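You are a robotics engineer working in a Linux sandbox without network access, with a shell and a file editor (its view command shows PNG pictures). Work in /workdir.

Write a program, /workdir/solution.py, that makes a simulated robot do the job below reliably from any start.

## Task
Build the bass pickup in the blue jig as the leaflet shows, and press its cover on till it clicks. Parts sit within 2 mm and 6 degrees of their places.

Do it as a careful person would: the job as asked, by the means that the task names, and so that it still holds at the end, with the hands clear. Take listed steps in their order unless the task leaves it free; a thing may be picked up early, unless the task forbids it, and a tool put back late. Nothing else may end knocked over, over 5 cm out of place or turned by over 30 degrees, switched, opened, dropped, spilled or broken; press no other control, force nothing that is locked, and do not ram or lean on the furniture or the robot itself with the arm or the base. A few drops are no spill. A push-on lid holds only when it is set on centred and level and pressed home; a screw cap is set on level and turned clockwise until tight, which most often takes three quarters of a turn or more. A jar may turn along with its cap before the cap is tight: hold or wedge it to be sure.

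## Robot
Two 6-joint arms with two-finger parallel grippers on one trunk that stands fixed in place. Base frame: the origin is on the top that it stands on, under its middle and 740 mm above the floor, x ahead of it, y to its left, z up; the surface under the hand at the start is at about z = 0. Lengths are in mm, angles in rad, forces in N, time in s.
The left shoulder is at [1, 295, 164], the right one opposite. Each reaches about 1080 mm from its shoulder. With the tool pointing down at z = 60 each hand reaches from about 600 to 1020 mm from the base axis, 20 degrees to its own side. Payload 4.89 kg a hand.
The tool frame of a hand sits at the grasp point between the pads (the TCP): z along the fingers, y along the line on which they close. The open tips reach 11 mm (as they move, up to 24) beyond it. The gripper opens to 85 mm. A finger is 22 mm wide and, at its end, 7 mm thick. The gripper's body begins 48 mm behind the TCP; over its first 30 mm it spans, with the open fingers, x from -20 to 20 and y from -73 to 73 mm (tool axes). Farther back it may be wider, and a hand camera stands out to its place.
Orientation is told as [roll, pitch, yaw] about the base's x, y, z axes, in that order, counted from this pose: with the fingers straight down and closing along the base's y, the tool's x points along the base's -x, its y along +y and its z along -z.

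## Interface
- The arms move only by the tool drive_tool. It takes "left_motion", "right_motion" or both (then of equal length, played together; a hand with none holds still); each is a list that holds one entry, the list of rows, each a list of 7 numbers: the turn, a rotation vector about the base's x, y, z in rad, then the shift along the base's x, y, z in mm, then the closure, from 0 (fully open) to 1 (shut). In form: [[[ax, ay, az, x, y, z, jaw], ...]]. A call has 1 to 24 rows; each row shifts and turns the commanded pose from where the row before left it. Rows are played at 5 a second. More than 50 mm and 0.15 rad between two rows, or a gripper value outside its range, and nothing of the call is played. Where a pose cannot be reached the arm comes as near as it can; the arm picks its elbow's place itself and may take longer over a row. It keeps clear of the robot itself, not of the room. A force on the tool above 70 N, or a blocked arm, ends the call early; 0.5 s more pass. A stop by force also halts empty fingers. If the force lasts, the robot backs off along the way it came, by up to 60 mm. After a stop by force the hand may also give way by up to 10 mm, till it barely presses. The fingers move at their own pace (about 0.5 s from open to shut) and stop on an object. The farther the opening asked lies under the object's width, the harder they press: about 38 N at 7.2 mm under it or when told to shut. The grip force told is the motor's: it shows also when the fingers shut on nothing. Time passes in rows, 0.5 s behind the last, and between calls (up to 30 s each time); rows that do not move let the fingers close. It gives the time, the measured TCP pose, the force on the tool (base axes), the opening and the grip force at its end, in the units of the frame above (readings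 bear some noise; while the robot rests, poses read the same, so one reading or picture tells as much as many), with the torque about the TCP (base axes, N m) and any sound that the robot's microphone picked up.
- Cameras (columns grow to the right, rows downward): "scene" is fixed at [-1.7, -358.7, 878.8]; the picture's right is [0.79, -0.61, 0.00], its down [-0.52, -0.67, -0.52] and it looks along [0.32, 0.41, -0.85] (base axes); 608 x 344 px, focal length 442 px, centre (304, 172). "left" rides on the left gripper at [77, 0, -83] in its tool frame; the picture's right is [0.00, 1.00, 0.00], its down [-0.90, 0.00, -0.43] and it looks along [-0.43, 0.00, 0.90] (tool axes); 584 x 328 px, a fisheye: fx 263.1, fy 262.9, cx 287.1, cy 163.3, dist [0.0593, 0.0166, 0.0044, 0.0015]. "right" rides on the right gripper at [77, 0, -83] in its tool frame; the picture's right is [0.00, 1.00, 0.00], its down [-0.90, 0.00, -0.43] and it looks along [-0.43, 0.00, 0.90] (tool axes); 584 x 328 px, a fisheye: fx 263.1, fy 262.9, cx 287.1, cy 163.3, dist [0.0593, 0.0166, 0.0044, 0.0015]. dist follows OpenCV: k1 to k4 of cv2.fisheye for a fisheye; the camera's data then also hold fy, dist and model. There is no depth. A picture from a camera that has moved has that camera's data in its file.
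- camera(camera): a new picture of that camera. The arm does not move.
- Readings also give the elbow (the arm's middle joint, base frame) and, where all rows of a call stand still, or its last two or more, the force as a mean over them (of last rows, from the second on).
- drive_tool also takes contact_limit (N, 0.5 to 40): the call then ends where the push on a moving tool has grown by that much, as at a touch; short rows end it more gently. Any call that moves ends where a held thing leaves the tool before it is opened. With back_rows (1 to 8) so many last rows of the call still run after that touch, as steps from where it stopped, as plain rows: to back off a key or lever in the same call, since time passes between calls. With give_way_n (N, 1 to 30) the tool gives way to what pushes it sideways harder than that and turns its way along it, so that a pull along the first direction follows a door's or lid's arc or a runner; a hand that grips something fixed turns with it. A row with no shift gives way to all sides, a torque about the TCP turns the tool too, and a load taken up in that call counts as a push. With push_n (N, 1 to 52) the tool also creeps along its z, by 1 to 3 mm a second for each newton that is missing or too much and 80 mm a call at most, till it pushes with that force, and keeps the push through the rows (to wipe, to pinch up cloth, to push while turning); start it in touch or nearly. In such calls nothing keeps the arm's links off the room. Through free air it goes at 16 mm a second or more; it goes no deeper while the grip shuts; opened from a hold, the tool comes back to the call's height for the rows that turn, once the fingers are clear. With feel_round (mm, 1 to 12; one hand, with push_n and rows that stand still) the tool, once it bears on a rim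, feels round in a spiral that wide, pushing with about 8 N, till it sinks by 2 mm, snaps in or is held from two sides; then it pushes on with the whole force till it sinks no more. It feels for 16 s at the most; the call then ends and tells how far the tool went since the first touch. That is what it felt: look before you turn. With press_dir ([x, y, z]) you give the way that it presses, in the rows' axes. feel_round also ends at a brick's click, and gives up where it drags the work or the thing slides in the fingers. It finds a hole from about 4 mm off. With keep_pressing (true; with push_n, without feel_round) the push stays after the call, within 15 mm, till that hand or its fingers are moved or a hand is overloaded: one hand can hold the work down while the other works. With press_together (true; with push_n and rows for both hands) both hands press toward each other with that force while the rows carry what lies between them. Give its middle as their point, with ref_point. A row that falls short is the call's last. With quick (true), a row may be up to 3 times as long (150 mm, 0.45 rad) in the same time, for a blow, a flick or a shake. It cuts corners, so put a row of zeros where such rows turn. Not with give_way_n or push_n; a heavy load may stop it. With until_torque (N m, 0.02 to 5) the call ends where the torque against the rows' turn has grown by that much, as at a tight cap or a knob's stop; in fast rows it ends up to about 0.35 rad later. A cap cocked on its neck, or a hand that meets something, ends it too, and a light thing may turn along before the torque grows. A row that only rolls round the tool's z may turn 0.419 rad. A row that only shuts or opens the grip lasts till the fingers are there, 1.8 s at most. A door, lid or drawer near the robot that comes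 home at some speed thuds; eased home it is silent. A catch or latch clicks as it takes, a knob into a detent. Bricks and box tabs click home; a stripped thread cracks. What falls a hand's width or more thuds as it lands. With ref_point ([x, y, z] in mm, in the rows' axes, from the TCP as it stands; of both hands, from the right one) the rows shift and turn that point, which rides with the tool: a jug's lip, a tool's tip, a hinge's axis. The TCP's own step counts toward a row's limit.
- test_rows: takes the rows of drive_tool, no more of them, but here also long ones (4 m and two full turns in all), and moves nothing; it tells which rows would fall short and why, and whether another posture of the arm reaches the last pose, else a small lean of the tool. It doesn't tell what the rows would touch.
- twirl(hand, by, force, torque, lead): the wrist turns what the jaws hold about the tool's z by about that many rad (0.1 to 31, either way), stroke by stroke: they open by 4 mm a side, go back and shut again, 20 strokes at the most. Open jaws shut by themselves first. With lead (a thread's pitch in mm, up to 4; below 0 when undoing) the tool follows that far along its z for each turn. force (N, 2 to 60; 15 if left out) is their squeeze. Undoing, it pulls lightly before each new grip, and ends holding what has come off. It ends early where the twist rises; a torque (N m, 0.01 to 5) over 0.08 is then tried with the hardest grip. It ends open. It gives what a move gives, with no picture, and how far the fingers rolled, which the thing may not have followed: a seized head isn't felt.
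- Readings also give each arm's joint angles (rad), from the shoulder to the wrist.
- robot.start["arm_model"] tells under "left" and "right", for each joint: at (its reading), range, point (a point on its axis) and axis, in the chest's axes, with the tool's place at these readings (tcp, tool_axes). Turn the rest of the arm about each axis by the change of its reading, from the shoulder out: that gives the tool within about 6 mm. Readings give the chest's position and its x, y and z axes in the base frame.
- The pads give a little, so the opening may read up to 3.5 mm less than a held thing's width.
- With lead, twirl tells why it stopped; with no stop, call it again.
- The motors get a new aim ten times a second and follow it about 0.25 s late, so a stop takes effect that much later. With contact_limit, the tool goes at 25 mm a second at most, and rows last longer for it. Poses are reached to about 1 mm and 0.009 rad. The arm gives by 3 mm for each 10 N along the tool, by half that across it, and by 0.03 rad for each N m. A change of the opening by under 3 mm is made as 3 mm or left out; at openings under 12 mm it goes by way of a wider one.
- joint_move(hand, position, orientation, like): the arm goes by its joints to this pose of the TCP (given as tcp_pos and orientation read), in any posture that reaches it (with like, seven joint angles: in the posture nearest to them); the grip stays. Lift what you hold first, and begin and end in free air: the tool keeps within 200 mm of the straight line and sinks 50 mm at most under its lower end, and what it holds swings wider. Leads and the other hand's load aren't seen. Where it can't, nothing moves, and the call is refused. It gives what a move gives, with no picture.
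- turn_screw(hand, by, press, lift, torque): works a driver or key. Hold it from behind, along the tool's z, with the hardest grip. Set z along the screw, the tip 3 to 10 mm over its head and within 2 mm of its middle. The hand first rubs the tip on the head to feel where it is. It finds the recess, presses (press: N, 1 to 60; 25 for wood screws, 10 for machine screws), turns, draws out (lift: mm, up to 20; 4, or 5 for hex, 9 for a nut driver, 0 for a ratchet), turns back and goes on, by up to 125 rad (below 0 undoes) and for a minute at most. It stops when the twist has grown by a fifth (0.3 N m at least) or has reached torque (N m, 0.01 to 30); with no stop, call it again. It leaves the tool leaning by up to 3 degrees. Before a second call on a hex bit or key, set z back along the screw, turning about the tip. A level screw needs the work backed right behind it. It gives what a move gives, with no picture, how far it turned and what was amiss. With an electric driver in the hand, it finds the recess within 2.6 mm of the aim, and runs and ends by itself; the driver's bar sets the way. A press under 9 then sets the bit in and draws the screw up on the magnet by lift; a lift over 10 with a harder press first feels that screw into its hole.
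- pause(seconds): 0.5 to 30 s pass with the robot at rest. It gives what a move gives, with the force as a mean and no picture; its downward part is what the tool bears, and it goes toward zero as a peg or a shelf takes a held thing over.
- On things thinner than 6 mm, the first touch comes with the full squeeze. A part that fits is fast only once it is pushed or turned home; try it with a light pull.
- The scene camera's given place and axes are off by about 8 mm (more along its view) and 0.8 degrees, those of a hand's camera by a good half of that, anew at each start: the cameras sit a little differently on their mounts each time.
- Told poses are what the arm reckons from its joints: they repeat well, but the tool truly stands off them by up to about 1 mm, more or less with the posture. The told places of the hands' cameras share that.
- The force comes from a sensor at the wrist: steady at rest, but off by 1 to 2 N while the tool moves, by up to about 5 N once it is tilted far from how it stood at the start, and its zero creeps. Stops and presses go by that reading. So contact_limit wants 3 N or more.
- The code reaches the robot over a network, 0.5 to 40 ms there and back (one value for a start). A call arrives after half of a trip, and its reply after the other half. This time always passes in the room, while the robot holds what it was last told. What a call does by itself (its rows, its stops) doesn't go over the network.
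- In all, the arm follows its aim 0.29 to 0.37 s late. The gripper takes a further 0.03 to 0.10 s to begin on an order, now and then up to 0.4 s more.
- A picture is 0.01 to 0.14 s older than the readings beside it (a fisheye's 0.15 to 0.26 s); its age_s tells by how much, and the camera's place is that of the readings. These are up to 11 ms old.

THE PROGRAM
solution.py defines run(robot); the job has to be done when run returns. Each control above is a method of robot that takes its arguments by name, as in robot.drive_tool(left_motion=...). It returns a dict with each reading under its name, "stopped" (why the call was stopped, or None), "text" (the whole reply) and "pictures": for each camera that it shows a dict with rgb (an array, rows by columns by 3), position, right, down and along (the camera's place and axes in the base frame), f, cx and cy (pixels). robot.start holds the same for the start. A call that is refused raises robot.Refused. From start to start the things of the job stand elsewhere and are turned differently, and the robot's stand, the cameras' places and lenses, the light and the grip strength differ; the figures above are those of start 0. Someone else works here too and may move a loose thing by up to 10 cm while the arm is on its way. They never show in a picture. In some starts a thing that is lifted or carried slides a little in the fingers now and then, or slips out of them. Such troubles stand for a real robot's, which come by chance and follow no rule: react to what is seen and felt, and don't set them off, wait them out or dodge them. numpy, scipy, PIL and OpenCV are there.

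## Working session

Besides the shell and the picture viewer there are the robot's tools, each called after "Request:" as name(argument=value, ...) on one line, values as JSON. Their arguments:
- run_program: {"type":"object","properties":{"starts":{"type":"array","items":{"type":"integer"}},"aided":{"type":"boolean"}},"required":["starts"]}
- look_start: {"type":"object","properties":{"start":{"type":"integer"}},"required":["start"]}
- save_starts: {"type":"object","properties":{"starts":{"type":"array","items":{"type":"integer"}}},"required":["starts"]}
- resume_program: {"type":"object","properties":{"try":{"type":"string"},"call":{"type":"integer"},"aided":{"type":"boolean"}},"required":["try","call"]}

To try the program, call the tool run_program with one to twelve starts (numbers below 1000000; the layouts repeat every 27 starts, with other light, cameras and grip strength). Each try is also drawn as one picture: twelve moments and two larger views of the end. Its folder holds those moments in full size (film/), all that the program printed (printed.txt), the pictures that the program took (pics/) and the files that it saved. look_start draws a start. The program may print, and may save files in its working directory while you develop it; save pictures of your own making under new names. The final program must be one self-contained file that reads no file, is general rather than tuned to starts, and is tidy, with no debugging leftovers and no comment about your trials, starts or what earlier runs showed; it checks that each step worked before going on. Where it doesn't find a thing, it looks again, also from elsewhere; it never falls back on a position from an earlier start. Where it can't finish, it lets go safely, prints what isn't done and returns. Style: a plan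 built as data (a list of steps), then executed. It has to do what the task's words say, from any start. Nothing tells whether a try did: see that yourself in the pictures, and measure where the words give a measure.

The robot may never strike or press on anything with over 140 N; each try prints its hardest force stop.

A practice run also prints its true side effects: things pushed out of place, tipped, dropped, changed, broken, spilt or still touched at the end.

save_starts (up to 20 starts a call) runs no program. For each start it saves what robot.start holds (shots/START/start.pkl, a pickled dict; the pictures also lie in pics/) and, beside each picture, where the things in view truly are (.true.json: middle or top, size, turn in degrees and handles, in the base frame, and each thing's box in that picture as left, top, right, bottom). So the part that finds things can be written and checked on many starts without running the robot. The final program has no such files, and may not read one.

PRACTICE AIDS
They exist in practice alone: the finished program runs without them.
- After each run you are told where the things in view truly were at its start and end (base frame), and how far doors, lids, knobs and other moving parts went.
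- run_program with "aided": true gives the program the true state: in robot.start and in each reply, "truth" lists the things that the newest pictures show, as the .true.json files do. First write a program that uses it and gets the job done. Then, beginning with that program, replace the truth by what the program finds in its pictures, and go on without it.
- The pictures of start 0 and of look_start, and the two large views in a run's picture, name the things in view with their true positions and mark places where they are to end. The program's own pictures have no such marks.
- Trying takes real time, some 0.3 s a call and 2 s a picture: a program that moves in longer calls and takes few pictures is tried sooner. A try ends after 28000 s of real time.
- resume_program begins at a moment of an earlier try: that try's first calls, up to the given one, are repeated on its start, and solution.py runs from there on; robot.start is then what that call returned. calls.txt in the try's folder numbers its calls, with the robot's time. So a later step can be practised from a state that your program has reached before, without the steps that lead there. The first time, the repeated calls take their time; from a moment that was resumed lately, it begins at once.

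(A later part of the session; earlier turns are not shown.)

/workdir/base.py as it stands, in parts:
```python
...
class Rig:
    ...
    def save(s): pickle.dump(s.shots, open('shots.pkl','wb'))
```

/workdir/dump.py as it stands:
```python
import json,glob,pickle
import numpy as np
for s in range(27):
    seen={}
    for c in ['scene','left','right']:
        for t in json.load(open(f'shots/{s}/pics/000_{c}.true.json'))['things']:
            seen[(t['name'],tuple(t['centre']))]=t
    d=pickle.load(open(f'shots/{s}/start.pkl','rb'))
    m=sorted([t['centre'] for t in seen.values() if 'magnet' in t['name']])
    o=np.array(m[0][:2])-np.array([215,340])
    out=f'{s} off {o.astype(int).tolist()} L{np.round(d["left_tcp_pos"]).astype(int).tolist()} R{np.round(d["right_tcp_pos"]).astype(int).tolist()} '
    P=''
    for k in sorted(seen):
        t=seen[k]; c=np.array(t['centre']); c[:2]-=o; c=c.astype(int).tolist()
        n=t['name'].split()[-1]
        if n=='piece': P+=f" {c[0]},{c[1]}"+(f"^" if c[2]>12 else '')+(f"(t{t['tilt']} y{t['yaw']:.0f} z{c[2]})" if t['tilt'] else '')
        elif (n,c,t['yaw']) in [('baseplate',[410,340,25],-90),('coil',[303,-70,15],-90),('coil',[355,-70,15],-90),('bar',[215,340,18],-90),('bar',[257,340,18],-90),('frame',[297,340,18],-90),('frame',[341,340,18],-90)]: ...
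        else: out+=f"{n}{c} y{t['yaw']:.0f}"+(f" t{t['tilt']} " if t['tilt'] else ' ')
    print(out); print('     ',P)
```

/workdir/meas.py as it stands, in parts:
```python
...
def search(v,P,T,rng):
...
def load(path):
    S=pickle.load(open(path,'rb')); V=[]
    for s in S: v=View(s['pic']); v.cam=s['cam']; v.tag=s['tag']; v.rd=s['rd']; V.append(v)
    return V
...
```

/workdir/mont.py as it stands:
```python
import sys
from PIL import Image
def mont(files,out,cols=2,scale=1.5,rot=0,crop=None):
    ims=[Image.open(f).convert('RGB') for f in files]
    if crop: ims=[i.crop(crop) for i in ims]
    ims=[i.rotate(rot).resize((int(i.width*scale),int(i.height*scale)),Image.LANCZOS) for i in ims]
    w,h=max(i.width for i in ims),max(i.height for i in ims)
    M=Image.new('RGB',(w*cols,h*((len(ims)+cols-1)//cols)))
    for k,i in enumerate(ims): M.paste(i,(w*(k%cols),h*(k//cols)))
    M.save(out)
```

Request:
run_program(starts=[0])

```text
start 0: the program ran to its end; ended at 24 s after 142 calls; force stops 1, the hardest at 70 N; side effects: none; picture: runs/006_start0/film.png
truly, at the start (base frame, mm): blue pickup jig middle [310.0, 135.0, 17.0], turned -90.0 degrees; brass baseplate middle [410.0, 340.0, 25.0], turned -90.0 degrees; white spacer frame middle [297.0, 340.0, 18.0], turned -90.0 degrees; grey magnet bar middle [215.0, 340.0, 18.0], turned -90.0 degrees; copper-wound coil middle [303.0, -70.0, 15.0], turned -90.0 degrees; white spacer frame middle [341.0, 340.0, 18.0], turned -90.0 degrees; grey magnet bar middle [257.0, 340.0, 18.0], turned -90.0 degrees; copper-wound coil middle [355.0, -70.0, 15.0], turned -90.0 degrees; steel pole piece middle [239.0, 27.0, 10.0], turned 98.0 degrees; steel pole piece middle [267.0, 27.0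, 10.0], turned 48.0 degrees; steel pole piece middle [63.0, -203.0, 10.0], turned -16.0 degrees; steel pole piece middle [187.0, -120.0, 18.0], turned -76.0 degrees; steel pole piece middle [258.0, -219.0, 10.0], turned 32.0 degrees; steel pole piece middle [291.0, 19.0, 10.0], turned 91.0 degrees; steel pole piece middle [343.0, 22.0, 10.0], turned -42.0 degrees; steel pole piece middle [164.0, -204.0, 10.0], turned 15.0 degrees
truly, at the end (base frame, mm): blue pickup jig middle [310.0, 135.0, 17.0], turned -90.0 degrees; brass baseplate middle [410.0, 340.0, 25.0], turned -90.0 degrees; white spacer frame middle [297.0, 340.0, 18.0], turned -90.0 degrees; grey magnet bar middle [215.0, 340.0, 18.0], turned -90.0 degrees; copper-wound coil middle [303.0, -70.0, 15.0], turned -90.0 degrees; white spacer frame middle [341.0, 340.0, 18.0], turned -90.0 degrees; grey magnet bar middle [257.0, 340.0, 18.0], turned -90.0 degrees; copper-wound coil middle [355.0, -70.0, 15.0], turned -90.0 degrees; steel pole piece middle [239.0, 27.0, 10.0], turned 98.0 degrees; steel pole piece middle [267.0, 27.0, 10.0], turned 48.0 degrees; steel pole piece middle [63.0, -203.0, 10.0], turned -16.0 degrees; steel pole piece middle [187.0, -120.0, 18.0], turned -76.0 degrees; steel pole piece middle [258.0, -219.0, 10.0], turned 32.0 degrees; steel pole piece middle [291.0, 19.0, 10.0], turned 91.0 degrees; steel pole piece middle [343.0, 22.0, 10.0], turned -42.0 degrees; steel pole piece middle [164.0, -204.0, 10.0], turned 15.0 degrees
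; no clear posture reache
L [222, -410] 0 -1.57 row 3, 4, 5 (row 3:  the other arm; short by 198.0 mm and 0.0 rad; no clear posture reache
L [222, -410] 0 -3.14 row 3, 4, 5 (row 3:  the other arm; short by 173.0 mm and 0.0 rad; no clear posture reache
L [222, -410] -0.3 -1.57 row 3, 4, 5 (row 3:  the other arm; short by 171.0 mm and 0.0 rad; no clear posture reache
L [222, -410] -0.55 -1.57 row 3, 4, 5 (row 3:  the other arm; short by 148.0 mm and 0.0 rad; no clear posture reache
L [280, -500] 0 -1.57 row 3, 4, 5 (row 3:  the other arm; short by 234.0 mm and 0.0 rad; no clear posture reache
L [280, -500] 0 -3.14 row 3, 4, 5 (row 3:  the other arm; short by 143.0 mm and 0.0 rad; no clear posture reache
L [280, -500] -0.3 -1.57 row 3, 4, 5 (row 3:  the other arm; short by 208.0 mm and 0.0 rad; no clear posture reache
L [280, -500] -0.55 -1.57 row 3, 4, 5 (row 3:  the other arm; short by 189.0 mm and 0.0 rad; no clear posture reache
L [207, -357] 0 -1.57 row 3, 4, 5 (row 3:  the other arm; short by 155.0 mm and 0.0 rad; no clear posture reache
L [207, -357] 0 -3.14 row 3, 4, 5 (row 3:  the other arm; short by 144.0 mm and 0.0 rad; no clear posture reache
L [207, -357] -0.3 -1.57 row 3, 4, 5 (row 3:  the other arm; short by 127.0 mm and 0.0 rad; no clear posture reache
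L [207, -357] -0.55 -1.57 row 3, 4, 5 (row 3:  the other arm; short by 101.0 mm and 0.0 rad; no clear posture reache
L [253, -428] 0 -1.57 row 3, 4, 5 (row 3:  the other arm; short by 197.0 mm and 0.0 rad; no clear posture reache
L [253, -428] 0 -3.14 row 3, 4, 5 (row 3:  the other arm; short by 122.0 mm and 0.0 rad; no clear posture reache
L [253, -428] -0.3 -1.57 row 3, 4, 5 (row 3:  the other arm; short by 169.0 mm and 0.0 rad; no clear posture reache
L [253, -428] -0.55 -1.57 row 3, 4, 5 (row 3:  the other arm; short by 146.0 mm and 0.0 rad; no clear posture reache
L [73, -175] 0 -1.57 row 3, 4, 5 (row 3:  the other arm; short by 76.0 mm and 0.0 rad; no clear posture reaches
L [73, -175] 0 -3.14 row 3, 4, 5 (row 3:  the other arm; short by 75.0 mm and 0.0 rad; no clear posture reaches
L [73, -175] -0.3 -1.57 every row is in reach
L [73, -175] -0.55 -1.57 every row is in reach
L [120, -200] 0 -1.57 row 3, 4, 5 (row 3:  the other arm; short by 43.0 mm and 0.0 rad; no clear posture reaches
L [120, -200] 0 -3.14 row 3, 4, 5 (row 3:  the other arm; short by 70.0 mm and 0.0 rad; no clear posture reaches
L [120, -200] -0.3 -1.57 every row is in reach
L [120, -200] -0.55 -1.57 every row is in reach
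```

```bash
cd /workdir; python3 - <<'E'
import glob,re
L=open(sorted(glob.glob('runs/*'))[-1]+'/printed.txt').read().split('\n')
print(L[0][:600])
cur=None
for l in L[1:]:
    m=re.match(r'(L? ?\[.*?\]) (\S+) (\S+) (.*)',l)
    if not m: print(l); continue
    if m[1]!=cur: cur=m[1]; print('\n'+cur,end=' ')
    t=m[4]; k='ok' if 'every' in t else (re.search(r'\(row (\d)',t)[1]+('B' if 'body' in t else 'O' if 'other' in t.split(';')[0] else 'J'+re.search(r'joint (\d)',t)[1] if 'joint' in t else '?'+t[:50]))
    print(f'{m[2]}/{m[3]}:{k}',end=' ')
E
```

```text
{'stopped': None, 'text': "right hand would fall short: row 3, 4, 5 (row 3: the arm would meet the robot's body; short by 79.0 mm and 0.0 rad; no clear posture reaches the last pose from here)", 'right hand would fall short': "row 3, 4, 5 (row 3: the arm would meet the robot's body; short by 79.0 mm and 0.0 rad; no clear posture reaches the last pose from here)", 'pictures': {}}

[63, -203] v/-1.58:5B v/3.13:5B v/1.56:5B out0.3/-2.18:3J6 out0.3/-1.58:ok out0.3/-0.98:ok out0.55/-2.18:3J6 out0.55/-1.58:ok out0.55/-0.98:ok in0.3/1.56:ok in0.55/1.56:ok in0.8/1.56:ok 
[173, -412] v/3.21:3J6 v/1.64:3B v/0.07:3B out0.3/2.61:3J6 out0.3/3.21:2J6 out0.3/3.81:1J6 out0.55/2.61:3J6 out0.55/3.21:2J6 out0.55/3.81:1J6 in0.3/0.07:3B in0.55/0.07:5B in0.8/0.07:ok 
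[222, -410] v/3.2:3J6 v/1.63:3B v/0.06:3B out0.3/2.6:3J6 out0.3/3.2:2J6 out0.3/3.8:1J6 out0.55/2.6:3J6 out0.55/3.2:2J6 out0.55/3.8:1J6 in0.3/0.06:ok in0.55/0.06:ok in0.8/0.06:ok 
[280, -500] v/2.79:3J6 v/1.22:5B v/-0.35:5B out0.3/2.19:3J6 out0.3/2.79:3J6 out0.3/3.39:1J6 out0.55/2.19:3J6 out0.55/2.79:3J6 out0.55/3.39:1J6 in0.3/-0.35:ok in0.55/-0.35:ok in0.8/-0.35:ok 
[207, -357] v/3.55:1J6 v/1.98:3B v/0.4:3B out0.3/2.95:3J6 out0.3/3.55:1J6 out0.3/-2.14:5B out0.55/2.95:3J6 out0.55/3.55:1J6 out0.55/-2.14:ok in0.3/0.4:ok in0.55/0.4:ok in0.8/0.4:ok 
[253, -428] v/3.1:3J6 v/1.53:4B v/-0.04:5B out0.3/2.5:3J6 out0.3/3.1:3J6 out0.3/3.7:1J6 out0.55/2.5:3J6 out0.55/3.1:3J6 out0.55/3.7:1J6 in0.3/-0.04:ok in0.55/-0.04:ok in0.8/-0.04:ok 
[73, -175] v/-1.62:ok v/3.09:ok v/1.52:ok out0.3/-2.22:3J6 out0.3/-1.62:ok out0.3/-1.02:ok out0.55/-2.22:3J6 out0.55/-1.62:ok out0.55/-1.02:3B in0.3/1.52:ok in0.55/1.52:ok in0.8/1.52:ok 
[120, -200] v/-1.84:5B v/2.88:5B v/1.3:5B out0.3/-2.44:3J6 out0.3/-1.84:ok out0.3/-1.24:ok out0.55/-2.44:3J6 out0.55/-1.84:ok out0.55/-1.24:ok in0.3/1.3:ok in0.55/1.3:ok in0.8/1.3:ok STOP [330, -600, 200] stopped in row 8 (right hand): the force on the tool passed its limit at 70 N (the readings are from after the stop); the commanded pose is now the measured one []

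L [63, -203] 0/-1.57:3O 0/-3.14:3O -0.3/-1.57:3O -0.55/-1.57:ok 
L [173, -412] 0/-1.57:3O 0/-3.14:3O -0.3/-1.57:3O -0.55/-1.57:3O 
L [222, -410] 0/-1.57:3O 0/-3.14:3O -0.3/-1.57:3O -0.55/-1.57:3O 
L [280, -500] 0/-1.57:3O 0/-3.14:3O -0.3/-1.57:3O -0.55/-1.57:3O 
L [207, -357] 0/-1.57:3O 0/-3.14:3O -0.3/-1.57:3O -0.55/-1.57:3O 
L [253, -428] 0/-1.57:3O 0/-3.14:3O -0.3/-1.57:3O -0.55/-1.57:3O 
L [73, -175] 0/-1.57:3O 0/-3.14:3O -0.3/-1.57:ok -0.55/-1.57:ok 
L [120, -200] 0/-1.57:3O 0/-3.14:3O -0.3/-1.57:ok -0.55/-1.57:ok 
```

```bash
cd /workdir; python3 -c "
import pickle,glob
from PIL import Image
from mont import *
S=pickle.load(open('runs/006_start0/shots.pkl','rb'))
for i,s in enumerate(S): Image.fromarray(s['pic']['rgb']).save(f'v/t{i}.png')
f=sorted(glob.glob('runs/006_start0/film/*'))
mont(['v/t0.png','v/t1.png',f[-1],'shots/5/pics/000_scene.png','shots/14/pics/000_scene.png','shots/21/pics/000_scene.png'],'v/a.png',3,1.0)
"
```

```text
(no output)
```

View /workdir/v/a.png

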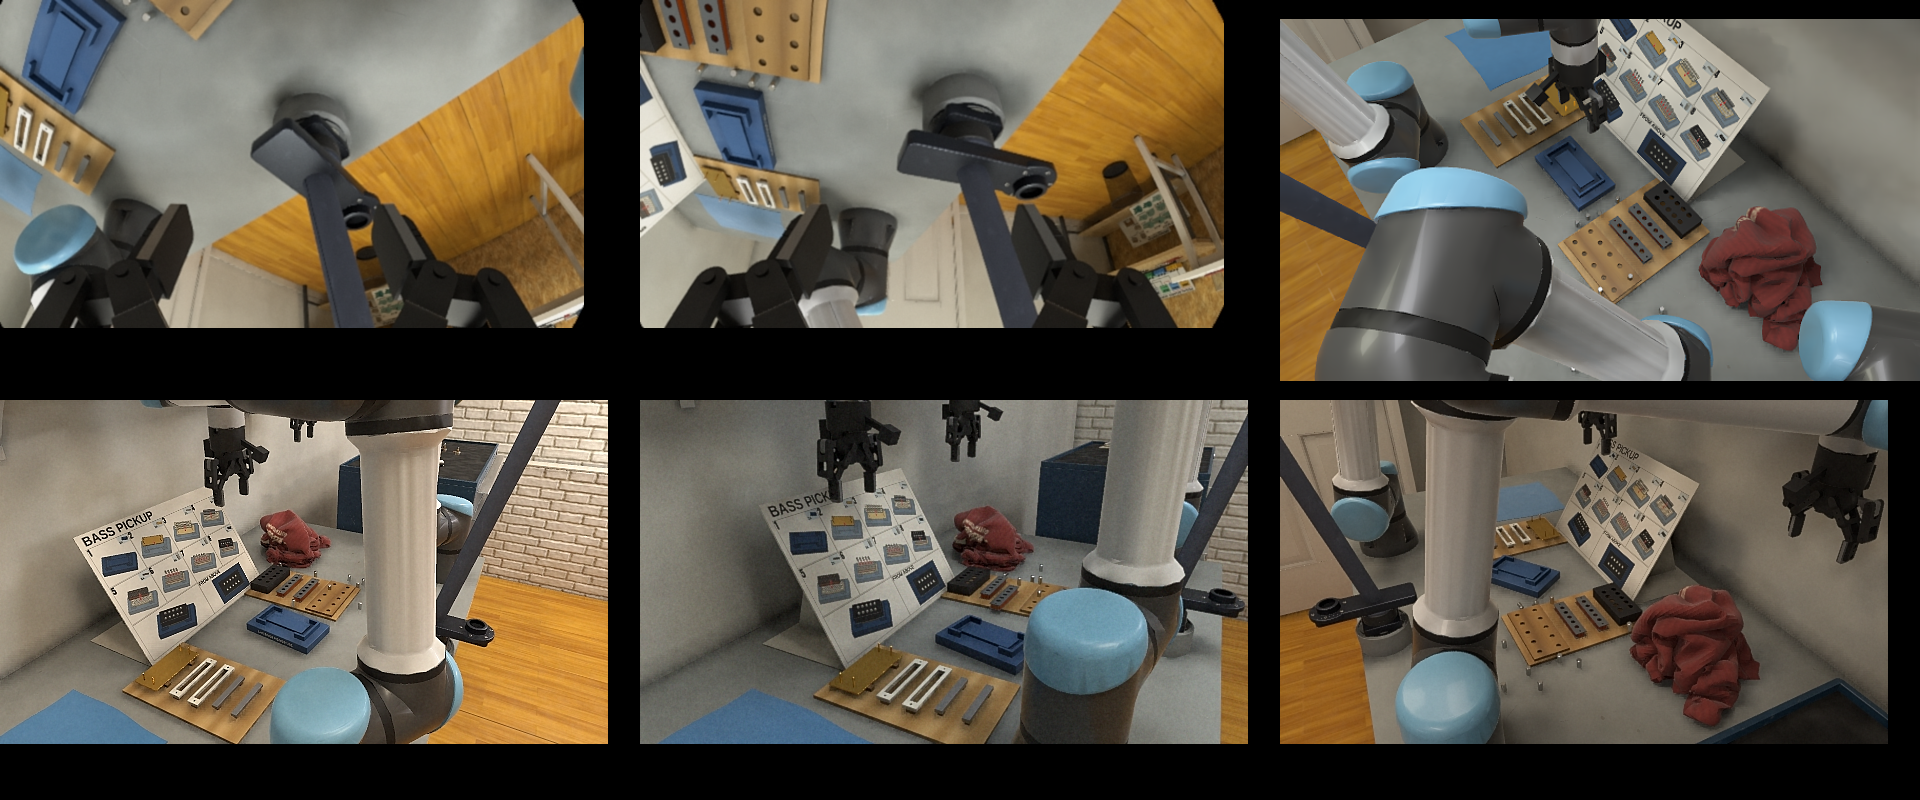

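```bash
cd /workdir; python3 -c "
import pickle,numpy as np
A=np.zeros((3,3));b=np.zeros(3)
for s,o,(u,v) in ((5,(50,-50,0),(340,63)),(14,(0,0,0),(402,61)),(21,(50,-50,0),(558,280))):
    p=pickle.load(open(f'shots/{s}/start.pkl','rb'))['pictures']['scene']; d=p['along']+p['right']*(u-p['cx'])/p['f']+p['down']*(v-p['cy'])/p['f']; d/=np.linalg.norm(d); M=np.eye(3)-np.outer(d,d); A+=M;b+=M@(p['position']-o)
print('cabinet corner',np.linalg.solve(A,b))
for s in range(27):
    d=pickle.load(open(f'shots/{s}/start.pkl','rb')); print(s,d['left_orientation'],d['right_orientation'],end=' | ')
"
```

```text
cabinet corner [ 422.04810803 -560.92059278  226.68770959]
0 [0.003, -0.002, -0.007] [0.0, 0.0, 0.0] | 1 [0.0, 0.0, -0.002] [-0.001, 0.0, 0.0] | 2 [0.0, 0.0, 0.0] [0.004, 0.0, 0.0] | 3 [0.0, 0.0, 0.0] [0.0, -0.002, 0.0] | 4 [0.0, 0.002, 0.0] [0.0, 0.0, 0.0] | 5 [0.0, 0.0, -0.002] [-0.002, -0.003, 0.0] | 6 [-0.002, 0.0, 0.002] [0.0, 0.0, -0.002] | 7 [0.0, -0.002, 0.002] [0.0, 0.0, 0.0] | 8 [0.0, 0.0, 0.002] [0.0, 0.0, 0.0] | 9 [0.0, 0.0, 0.0] [0.0, 0.0, 0.0] | 10 [0.0, 0.0, 0.0] [0.0, 0.0, 0.0] | 11 [0.0, 0.0, 0.0] [0.0, 0.0, 0.0] | 12 [0.0, 0.0, -0.002] [-0.004, -0.002, 0.0] | 13 [0.0, 0.0, 0.0] [0.002, 0.0, -0.002] | 14 [0.0, 0.002, -0.001] [0.0, 0.002, 0.0] | 15 [0.0, -0.002, -0.002] [0.002, -0.002, 0.001] | 16 [0.0, 0.0, 0.0] [-0.002, 0.0, 0.0] | 17 [0.002, 0.0, 0.0] [0.0, 0.0, 0.0] | 18 [0.0, 0.0, 0.0] [0.002, 0.0, 0.0] | 19 [-0.002, 0.0, 0.0] [0.0, -0.002, 0.0] | 20 [0.002, 0.001, 0.002] [0.0, 0.0, 0.0] | 21 [0.0, 0.0, 0.0] [0.002, -0.002, 0.0] | 22 [0.0, 0.0, 0.0] [-0.003, -0.002, 0.0] | 23 [0.0, 0.002, 0.002] [0.0, 0.0, 0.0] | 24 [0.0, 0.002, 0.0] [0.0, 0.0, 0.0] | 25 [0.0, -0.002, -0.002] [0.0, 0.0, 0.0] | 26 [0.0, 0.0, 0.0] [-0.002, 0.002, 0.004] | 
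```

```bash
cd /workdir; mkdir -p src; cat > src/1_shapes.py <<'E'
"""Build the bass pickup in its blue jig, in the order of the leaflet, and click its cover on.

Parts are found by fitting their drawings to the edges in the hand cameras' pictures. PLAN, at the
end of this file, lists the steps; each is carried out and checked before the next one begins.

Lengths are in mm and angles in rad. A frame is a 4 x 4 matrix; a pose is the six numbers x, y, z,
roll, pitch, yaw. A part's frame lies in the middle of its underside, x along it and z up. A hand's
frame lies at the TCP with z up the fingers, y along their closing line and the camera toward -x.
"""
import itertools
from collections import namedtuple
from dataclasses import dataclass

import cv2
import numpy as np
from numpy.linalg import inv, norm
from scipy import ndimage
from scipy.spatial.transform import Rotation


class Trouble(Exception):
    """Something did not work out; the step that met it may look again and retry."""


# ---------------------------------------------------------------- frames

def frame(x=0.0, y=0.0, z=0.0, roll=0.0, pitch=0.0, yaw=0.0):
    result = np.eye(4)
    result[:3, :3] = Rotation.from_euler("xyz", [roll, pitch, yaw]).as_matrix()
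    result[:3, 3] = x, y, z
    return result


def wrap(angle, period=2 * np.pi):
    return (angle + period / 2) % period - period / 2


def pose_of(matrix, near_yaw=0.0):
    roll, pitch, yaw = Rotation.from_matrix(matrix[:3, :3]).as_euler("xyz")
    return np.r_[matrix[:3, 3], roll, pitch, near_yaw + wrap(yaw - near_yaw)]


def yaw_of(matrix):
    return np.arctan2(matrix[1, 0], matrix[0, 0])


def tilt_of(matrix):
    return np.arccos(np.clip(matrix[2, 2], -1, 1))


def apply(matrix, points):
    """Points (n, 3) carried by one frame or by a stack of frames."""
    return np.asarray(points, float) @ np.swapaxes(matrix[..., :3, :3], -1, -2) + matrix[..., None, :3, 3]


def spot(matrix, point):
    return apply(matrix, [point])[0]


def nudge(step):
    """The frame (or stack of frames) of a shift and a rotation vector."""
    step = np.asarray(step, float)
    result = np.zeros(step.shape[:-1] + (4, 4))
    result[..., :3, :3] = Rotation.from_rotvec(step[..., 3:]).as_matrix()
    result[..., :3, 3] = step[..., :3]
    result[..., 3, 3] = 1
    return result


def step_between(first, second):
    """The shift and rotation vector that lead from one frame to another, in the first one's axes."""
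    change = inv(first) @ second
    return np.r_[change[:3, 3], Rotation.from_matrix(change[:3, :3]).as_rotvec()]


def unit(vectors):
    return vectors / (norm(vectors, axis=-1, keepdims=True) + 1e-12)


def raised(pose, by):
    return pose + [0, 0, by, 0, 0, 0]


# ---------------------------------------------------------------- drawings of the things

TRAY_TOP, RACK_TOP, BLOCK_TOP = 8.0, 12.5, 15.0
PAD_TOP, PLATE_THICK, SPACER_THICK, COIL_THICK, COVER_HIGH = 26.0, 1.6, 6.0, 13.0, 22.0
PIN_X, PIN_TOP, ROW_Y, POLE_PITCH = 51.0, 20.5, 12.5, 18.0
POLE_RADIUS, POLE_LONG, POLE_BEVEL = 4.75, 19.0, 0.7
POLE_XS = POLE_PITCH * np.arange(-2, 3)
SIDES = (-1, 1)


def box(x, y, z):
    """A box from its three spans, each a pair of ends or half a width."""
    return np.array([(-span, span) if np.isscalar(span) else sorted(span) for span in (x, y, z)], float).T


def line(start, end, spacing=2.5, trim=1.5):
    """Samples of a straight edge: rows of a point and the edge's direction."""
    start, end = np.array(start, float), np.array(end, float)
    length = norm(end - start)
    along = (end - start) / length
    steps = np.linspace(trim, length - trim, max(2, round(length / spacing)))
    return np.hstack([start + steps[:, None] * along, np.tile(along, (len(steps), 1))])


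def rim(solid, z, spacing=2.5, trim=1.5):
    (x0, y0, _), (x1, y1, _) = solid
    corners = [(x0, y0, z), (x1, y0, z), (x1, y1, z), (x0, y1, z)]
    return np.vstack([line(corners[k - 1], corners[k], spacing, trim) for k in range(4)])


def ring(x, y, z, radius, count, arc=(0, 2 * np.pi)):
    turn = arc[0] + (np.arange(count) + 0.5) * (arc[1] - arc[0]) / count
    return np.c_[x + radius * np.cos(turn), y + radius * np.sin(turn), np.full(count, z),
                 -np.sin(turn), np.cos(turn), np.zeros(count)]


@dataclass(eq=False)
class Shape:
    name: str
    boxes: list             # what it fills, to tell what it hides and what would touch it
    edges: list = ()        # samples of the edges that show in a picture
    face: list = ()         # lines on its top that show its own colour
    round: bool = False     # a cylinder about z, whose edges are drawn as seen from +x and above

    def __post_init__(self):
        self.boxes = np.array(self.boxes)
        self.edges = np.vstack(self.edges) if len(self.edges) else np.zeros((0, 6))
        self.face = np.vstack(self.face)[:, :3] if len(self.face) else np.zeros((0, 3))
        self.low, self.high = self.boxes[:, 0].min(0), self.boxes[:, 1].max(0)


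def draw_jig():
    base, pad = box(85, 50, (0, 20)), box(50.2, 18.9, (20, PAD_TOP))
    boxes, edges = [base, pad], [rim(base, 20, 3.5, 3), rim(base, 0, 5, 3), rim(pad, PAD_TOP, 4)]
    for end in SIDES:
        boxes.append(box((63.5 * end, 68.2 * end), 34.9, (20, 32)))
        edges += [line((63.5 * end, -30.2, z), (63.5 * end, 30.2, z)) for z in (20, 32)]
        edges.append(line((68.2 * end, -34.9, 32), (68.2 * end, 34.9, 32), 4))
        for side in SIDES:
            boxes.append(box((40.6 * end, 63.5 * end), (30.2 * side, 34.9 * side), (20, 32)))
            edges += [line((40.6 * end, y * side, z), (63.5 * end, y * side, z), 3)
                      for y in (30.2, 34.9) for z in (20, 32)]
    return Shape("jig", boxes, edges, [rim(box(77, 43, 0), 20, 12)])


def draw_plate():
    sheet = box(62, 29, (0, PLATE_THICK))
    pins = [box(PIN_X * end + np.array([-1.3, 1.3]), ROW_Y * side + np.array([-1.3, 1.3]), (0, PIN_TOP))
            for end in SIDES for side in SIDES]
    return Shape("baseplate", [sheet] + pins, [rim(sheet, PLATE_THICK, 2, 3)],
                 [rim(box(42, y, 0), PLATE_THICK, 8) for y in (8, 22)])


def draw_spacer():
    top = SPACER_THICK
    whole, slot = box(57, 12, (0, top)), box(44.6, 6.5, (0, top))
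    boxes = [box(57, (6.5 * side, 12 * side), (0, top)) for side in SIDES]
    boxes += [box((44.6 * end, 57 * end), 12, (0, top)) for end in SIDES]
    edges = [rim(whole, top), rim(whole, 0, 4), rim(slot, top), rim(slot, 0, 4)]
    edges += [ring(PIN_X * end, 0, top, 1.85, 10) for end in SIDES]
    return Shape("spacer", boxes, edges, [rim(box(47, 9.2, 0), top, 5)])


def draw_magnet():
    bar = box(44, 6, (0, SPACER_THICK))
    return Shape("magnet", [bar], [rim(bar, SPACER_THICK, 1.7), rim(bar, 0, 4)],
                 [rim(box(40, 2, 0), SPACER_THICK, 5)])


def draw_coil():
    top = COIL_THICK
    whole = box(57, 12, (0, top))
    edges = [rim(whole, top)] + [ring(x, 0, top, 4.96, 16) for x in POLE_XS]
    edges += [ring(PIN_X * end, 0, top, 1.66, 8) for end in SIDES]
    return Shape("coil", [whole], edges, [rim(box(46, 8.5, 0), top, 5)])


def draw_cover():
    whole = box(61.2, 28.3, (0, COVER_HIGH))
    edges = [rim(whole, COVER_HIGH), rim(whole, 0, 4)]
    edges += [ring(x, ROW_Y * side, COVER_HIGH, 5.6, 12) for x in POLE_XS for side in SIDES]
    return Shape("cover", [whole], edges, [rim(box(50, y, 0), COVER_HIGH, 8) for y in (2, 23)])


def draw_pole():
    """Unlike the other parts, a pole piece has its frame in its very middle."""
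    half, radius, bevel = POLE_LONG / 2, POLE_RADIUS, POLE_BEVEL
    edges = [ring(0, 0, half - bevel / 2, radius - bevel / 2, 20),
             ring(0, 0, bevel / 2 - half, radius - bevel / 2, 8, (-1.3, 1.3))]
    edges += [line((0, radius * side, -half), (0, radius * side, half), 2.2, 2) for side in SIDES]
    return Shape("pole piece", [box(radius, radius, half)], edges, [ring(0, 0, half, 2, 6)], round=True)


def draw_trays():
    """Both trays, in the bench's frame: midway between them, x away from the robot."""
    trays = [box(135, (120 * side, 290 * side), (-1, TRAY_TOP)) for side in SIDES]
    rack = box((-122, -48), (-284, -126), (0, RACK_TOP))
    edges = [rim(tray, z, 6, 4) for tray in trays for z in (0, TRAY_TOP)]
    edges += [rim(rack, z, 6, 4) for z in (TRAY_TOP, RACK_TOP)]
    edges += [ring(x, -205 + 32 * k, RACK_TOP, 5.0, 12) for x in (-105, -65) for k in range(-2, 3)]
    return Shape("trays", trays + [rack], edges)


JIG, PLATE, SPACER, MAGNET = draw_jig(), draw_plate(), draw_spacer(), draw_magnet()
COIL, COVER, POLE, TRAYS = draw_coil(), draw_cover(), draw_pole(), draw_trays()

# What stands round the trays, in the bench's frame: the wall, its shelf, the cabinet, the leaflet.
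FURNITURE = Shape("furniture", [box((385, 500), 1200, (0, 1200)), box((140, 500), 1200, (545, 640)),
                                box((-600, 115), (-1200, -690), (0, 290))])
LEAFLET = Shape("leaflet", [box((0, 200), 214, (0, 320))])
LEAFLET_FRAME = frame(x=132, pitch=0.5)
BENCH_TOP = Shape("bench", [box(2000, 2000, (-50, 0))])
TRUNK = Shape("trunk", [box((-100, 80), 50, (0, 135))])


@dataclass(eq=False)
class Thing:
    shape: Shape
    frame: np.ndarray

    @property
    def position(self):
        return self.frame[:3, 3]


def tip_reach(opening):
    """How far the finger tips stand beyond the TCP."""
    return np.interp(opening, [17, 25, 34, 51, 68, 85], [24.4, 24.2, 23.4, 20.9, 16.8, 11.0])


def finger_boxes(opening):
    half, tip = opening / 2, -tip_reach(opening)
    sections = [(11, (half, half + 7.2), (tip, tip + 38)),
                (8, (half + 7, half + 11), (tip + 10, tip + 38)),
                (8, (half + 7, half + 16), (tip + 24, tip + 38)),
                (20, (max(half - 10, 0), half + 24), (tip + 38, tip + 52)),
                (20, (0, half + 36), (tip + 52, 60))]
    return [box(x, np.array(y) * side, z) for x, y, z in sections for side in SIDES]


def hand_boxes(opening):
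    body = [box(20, 64 + opening / 9, (48, 90)), box(40, 42, (78, 150)), box((-104, -40), 24, (70, 120))]
    return finger_boxes(opening) + body


def skin(boxes, spacing):
    """Points spread over the faces of boxes."""
    points = []
    for low, high in boxes:
        ticks = [np.linspace(a, b, int(np.ceil((b - a) / spacing)) + 1) for a, b in zip(low, high)]
        grid = np.stack(np.meshgrid(*ticks), -1).reshape(-1, 3)
        points.append(grid[((grid == low) | (grid == high)).any(1)])
    return np.vstack(points)


def gaps(points, things, limit=30.0):
    """For each point the distance to the nearest thing, below zero inside one, `limit` at most."""
    result = np.full(len(points), limit)
    for thing in things:
        local = apply(inv(thing.frame), points)
        near = np.flatnonzero(((local > thing.shape.low - limit) & (local < thing.shape.high + limit)).all(1))
        if len(near):
            low, high = thing.shape.boxes[:, 0], thing.shape.boxes[:, 1]
            out = np.maximum(low - local[near, None], local[near, None] - high)
            distance = norm(np.maximum(out, 0), axis=2) + np.minimum(out.max(2), 0)
            result[near] = np.minimum(result[near], distance.min(1))
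    return result


def hidden(points, eye, things):
    """Which points lie behind one of the things, seen from the eye."""
    result = np.zeros(len(points), bool)
    for thing in things:
        back = inv(thing.frame)
        start = apply(back, points)[:, None]
        way = spot(back, eye) - start
        way[abs(way) < 1e-9] = 1e-9
        first = (thing.shape.boxes[:, 0] + 0.2 - start) / way
        second = (thing.shape.boxes[:, 1] - 0.2 - start) / way
        enter, leave = np.minimum(first, second).max(2), np.maximum(first, second).min(2)
        result |= ((enter < leave) & (leave > 0) & (enter < 1)).any(1)
    return result


E
cat > src/2_vision.py <<'E'
# ---------------------------------------------------------------- pictures

def camera_frame(picture):
    result = np.eye(4)
    axes = np.array([picture["right"], picture["down"], picture["along"]], float).T
    result[:3, :3] = Rotation.from_matrix(axes).as_matrix()
    result[:3, 3] = picture["position"]
    return result


class View:
    """A picture with its lens, its place and the hand that shows in it."""

    def __init__(self, picture, arm=None, opening=85.0):
        self.rgb = np.asarray(picture["rgb"], np.float32)
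        self.focal = np.array([picture["f"], picture.get("fy", picture["f"])])
        self.centre = np.array([picture["cx"], picture["cy"]])
        self.bend = np.array(picture["dist"]) if picture.get("model") == "fisheye" else None
        self.told, self.arm, self.fingers = camera_frame(picture), arm, []
        self.slack = np.eye(4)
        self.edge_maps = {}
        if arm is not None:
            self.hand = self.told @ inv(arm.camera)
            grown = np.array(finger_boxes(opening)) + np.array([-1.0, 1.0])[:, None] * [1.2, 0.3, 1.2]
            self.fingers = [Thing(Shape("fingers", grown), self.hand)]

    @property
    def frame(self):
        return self.told if self.arm is None else self.told @ self.arm.mount @ self.slack

    @property
    def eye(self):
        return self.frame[:3, 3]

    def project(self, points):
        place = self.frame
        local = (points - place[:3, 3]) @ place[:3, :3]
        aside = np.hypot(local[..., 0], local[..., 1]) + 1e-9
        angle = np.arctan2(aside, local[..., 2])
        if self.bend is None:
            radius = np.tan(np.minimum(angle, 1.4))
        else:
            radius = angle * (1 + angle ** 2 * np.polyval(self.bend[::-1], angle ** 2))
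        return local[..., :2] * (radius / aside)[..., None] * self.focal + self.centre

    def inside(self, pixels, border=4):
        size = np.array(self.rgb.shape[1::-1])
        within = ((pixels > border) & (pixels < size - 1 - border)).all(-1)
        return within if self.bend is None else within & (norm(pixels - self.centre, axis=-1) < 300)

    def shows(self, points, things=()):
        return self.inside(self.project(points)) & ~hidden(points, self.eye, [*things, *self.fingers])

    def sample(self, pixels, image=None, how=cv2.INTER_LINEAR):
        """The picture's values at a table of pixels."""
        return cv2.remap(self.rgb if image is None else image, pixels.astype(np.float32), None, how,
                         borderMode=cv2.BORDER_REPLICATE)

    def edge_map(self, blur):
        if blur not in self.edge_maps:
            self.edge_maps[blur] = edge_map(self.rgb, blur)
        return self.edge_maps[blur]


def edge_map(rgb, blur):
    """For each pixel an edge's doubled direction, of length 1 for a clear edge and 0 for none."""
    image = cv2.GaussianBlur(np.log(rgb + 25), (0, 0), 0.8)
    across, down = (cv2.Sobel(image, -1, dx, 1 - dx, scale=1 / 8) for dx in (1, 0))
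    doubled = np.dstack([(across ** 2 - down ** 2).sum(2), 2 * (across * down).sum(2)])
    doubled /= norm(doubled, axis=2, keepdims=True) + 0.035 ** 2
    return cv2.GaussianBlur(doubled, (0, 0), blur) if blur else doubled


def facing(shape, frames, eye):
    """The frames of a round shape turned about its axis, and end for end, to face the eye."""
    if not shape.round:
        return frames
    toward = eye - frames[..., :3, 3]
    axis = frames[..., :3, 2] * np.sign((frames[..., :3, 2] * toward).sum(-1, keepdims=True))
    side = unit(np.cross(axis, toward))
    result = frames.copy()
    result[..., :3, :3] = np.stack([np.cross(side, axis), side, axis], -1)
    return result


def trace(view, frames, edges):
    """Edge samples as points in space, as pixels and as unit normals in the picture."""
    points = apply(frames, edges[:, :3])
    pixels = view.project(points)
    along = unit(view.project(apply(frames, edges[:, :3] + 0.1 * edges[:, 3:])) - pixels)
    return points, pixels, along[..., ::-1] * [-1, 1]


def visible_edges(thing, view, others):
    place = facing(thing.shape, thing.frame, view.eye)
    screens = [other for other in others if other is not thing] + ([] if thing.shape.round else [thing])
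    return thing.shape.edges[view.shows(apply(place, thing.shape.edges[:, :3]), screens)], place


def find_edges(view, pixels, normals, reach):
    """How far along each normal the picture's edge lies, and how clear it is (0 to 1)."""
    offsets = np.arange(-reach - 1, reach + 1.01, 0.25)
    along = normals[:, ::-1] * [-1, 1]
    profile = np.mean([view.sample((pixels + side * along)[:, None] + normals[:, None] * offsets[:, None],
                                   how=cv2.INTER_CUBIC) for side in (-1.2, 0, 1.2)], 0)
    slope, offsets = norm(profile[:, 6:] - profile[:, :-6], axis=2) / 1.5, offsets[3:-3]
    peaks = (slope[:, 1:-1] >= slope[:, :-2]) & (slope[:, 1:-1] > slope[:, 2:])
    merit = peaks * slope[:, 1:-1] * np.exp(-0.5 * (offsets[1:-1] / reach) ** 2)
    best, rows = merit.argmax(1) + 1, np.arange(len(pixels))
    before, top, after = (slope[rows, best + k] for k in (-1, 0, 1))
    fine = np.clip(0.5 * (before - after) / np.minimum(before - 2 * top + after, -1e-6), -1, 1)
    level = top / (norm(profile[rows, best + 3], axis=1) + 60)
    return offsets[best] + 0.25 * fine, np.clip((level - 0.015) / 0.035, 0, 1) * (merit.max(1) > 0)


def crowded(pixels, normals, all_pixels, all_normals):
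    """Which samples have a parallel edge so near that the two blur into one."""
    apart = all_pixels[None] - pixels[:, None]
    across = abs((apart * normals[:, None]).sum(2))
    parallel = abs(normals @ all_normals.T) > 0.96
    return (parallel & (across > 0.5) & (across < 2.4) & (norm(apart, axis=2) < 7)).any(1)


def measure(group, view, others, reach):
    """Compare the drawings of things with a picture: points, their misses in pixels, weights and
    the change of each miss with a shift of its point."""
    traced = []
    for thing in group:
        edges, place = visible_edges(thing, view, [*group, *others])
        traced.append(trace(view, place, edges))
    points, pixels, normals = (np.vstack(column) for column in zip(*traced))
    if not len(points):
        return points, np.zeros(0), np.zeros(0), points
    miss, weight = find_edges(view, pixels, normals, reach)
    weight = weight * np.where(crowded(pixels, normals, pixels, normals), 0.3, 1)
    slopes = np.stack([((view.project(points + 0.01 * axis) - pixels) * normals).sum(1) / 0.01
                       for axis in np.eye(3)], 1)
    return points, miss, weight, slopes


def levers(place, points, slopes):
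    """How the misses change as the points are nudged in the axes of a frame."""
    return np.hstack([slopes @ place[:3, :3], np.cross(points - place[:3, 3], slopes) @ place[:3, :3]])


def trust(miss, weight, reach):
    return weight / (1 + (miss / max(0.4, reach / 4)) ** 2)


def fit(group, views, spread, others=(), reaches=(2.5, 2, 1.5, 1.25, 1.25), expected=None):
    """Move things, as one piece, onto the edges in the pictures. `spread` tells how far the first
    may lie from where it is expected, along and about its own axes."""
    lead = group[0]
    expected = lead.frame if expected is None else expected
    stiffness = 1 / np.array(spread, float) ** 2
    for reach in reaches:
        matrix, vector = np.diag(stiffness), stiffness * step_between(lead.frame, expected)
        for view in views:
            points, miss, weight, slopes = measure(group, view, others, reach)
            rows = levers(lead.frame, points, slopes)
            weighted = rows.T * trust(miss, weight, reach)
            matrix, vector = matrix + weighted @ rows, vector + weighted @ miss
        shift(group, lead.frame @ nudge(np.linalg.solve(matrix, vector)))


def shift(group, new_frame):
    """Put the first thing of a group at a new frame and take the others along."""
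    change = new_frame @ inv(group[0].frame)
    for thing in group:
        thing.frame = change @ thing.frame


def agreement(thing, views, others=()):
    """The share of a thing's visible edges that the pictures bear out."""
    found = count = 0
    for view in views:
        edges, place = visible_edges(thing, view, others)
        if len(edges):
            _, pixels, normals = trace(view, place, edges)
            miss, weight = find_edges(view, pixels, normals, 1.5)
            parallel = edge_support(view, pixels[None], normals[None], 0)[0] > 0.1
            found += ((abs(miss) < 1.0) * np.minimum(2 * weight, 1) * parallel).sum()
            count += len(edges)
    return found / max(count, 0.25 * len(thing.shape.edges))


def edge_support(view, pixels, normals, blur):
    doubled = view.sample(pixels, view.edge_map(blur))
    return (doubled[..., 0] * (normals[..., 0] ** 2 - normals[..., 1] ** 2)
            + doubled[..., 1] * 2 * normals[..., 0] * normals[..., 1])


def support(thing, frames, views, others, blur, most=120):
    """For each of many frames near a thing's own, how well its edges would lie on the pictures'."""
    total = np.zeros(len(frames))
    for view in views:
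        edges, _ = visible_edges(thing, view, others)
        if len(edges):
            picked = edges[np.linspace(0, len(edges) - 1, min(most, len(edges))).astype(int)]
            _, pixels, normals = trace(view, facing(thing.shape, frames, view.eye), picked)
            total += edge_support(view, pixels, normals, blur).mean(1) * len(edges)
    return total


def home_in(thing, views, spread, others=(), rounds=4, tries=700):
    """Search round a thing's frame, ever more narrowly, for the one that the pictures support best."""
    random = np.random.default_rng(0)
    spread = np.array(spread, float)
    middle, scatter = np.zeros(6), np.diag(spread ** 2)
    for blur in np.geomspace(2.0, 0.7, rounds).round(1):
        steps = random.multivariate_normal(middle, scatter, tries)
        steps[0] = middle
        merit = support(thing, thing.frame @ nudge(steps), views, others, blur)
        best = steps[np.argsort(-merit)[:tries // 35]]
        middle = best[0]
        scatter = (best - middle).T @ (best - middle) / len(best) + np.diag((0.04 * spread) ** 2)
    thing.frame = thing.frame @ nudge(middle)


def calibrate(arm, views, group, others):
    """Find how the camera truly sits on its mount, from views of things that lie level."""
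    lead = group[0]
    stiffness = 1 / np.r_[[8, 8, 8, 0.02, 0.02, 0.02], [20, 20, 0.01, 1e-5, 1e-5, 0.1],
                          np.tile([0.3, 0.3, 0.3, 0.0012, 0.0012, 0.0012], len(views))] ** 2
    for reach in (16, 12, 10, 8, 6, 5, 4, 3, 2.5, 2, 1.5, 1.5, 1.25, 1.25):
        state = np.concatenate([step_between(np.eye(4), arm.mount), np.zeros(6)]
                               + [step_between(np.eye(4), view.slack) for view in views])
        matrix, vector = np.diag(stiffness), -stiffness * state
        for k, view in enumerate(views):
            points, miss, weight, slopes = measure(group, view, others, reach)
            rows = np.zeros((len(points), len(state)))
            rows[:, :6] = -levers(view.frame, points, slopes)
            rows[:, 6:12] = levers(lead.frame, points, slopes)
            if reach <= 4:
                rows[:, 12 + 6 * k:18 + 6 * k] = rows[:, :6]
            weighted = rows.T * trust(miss, weight, reach)
            matrix, vector = matrix + weighted @ rows, vector + weighted @ miss
        steps = nudge(np.linalg.solve(matrix, vector).reshape(-1, 6))
        arm.mount = arm.mount @ steps[0]
        shift(group, lead.frame @ steps[1])
        for view, step in zip(views, steps[2:]):
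            view.slack = view.slack @ step


class Chart:
    """A level grid, onto which pictures are laid to search them at a true scale."""

    def __init__(self, middle, half, cell):
        self.xs, self.ys = (np.arange(-h, h + cell / 2, cell) + m for m, h in zip(middle, half))
        self.cell = cell

    def points(self, z):
        x, y = np.meshgrid(self.xs, self.ys, indexing="ij")
        return np.dstack([x, y, np.full(x.shape, float(z))])

    def lay(self, view, z, things=()):
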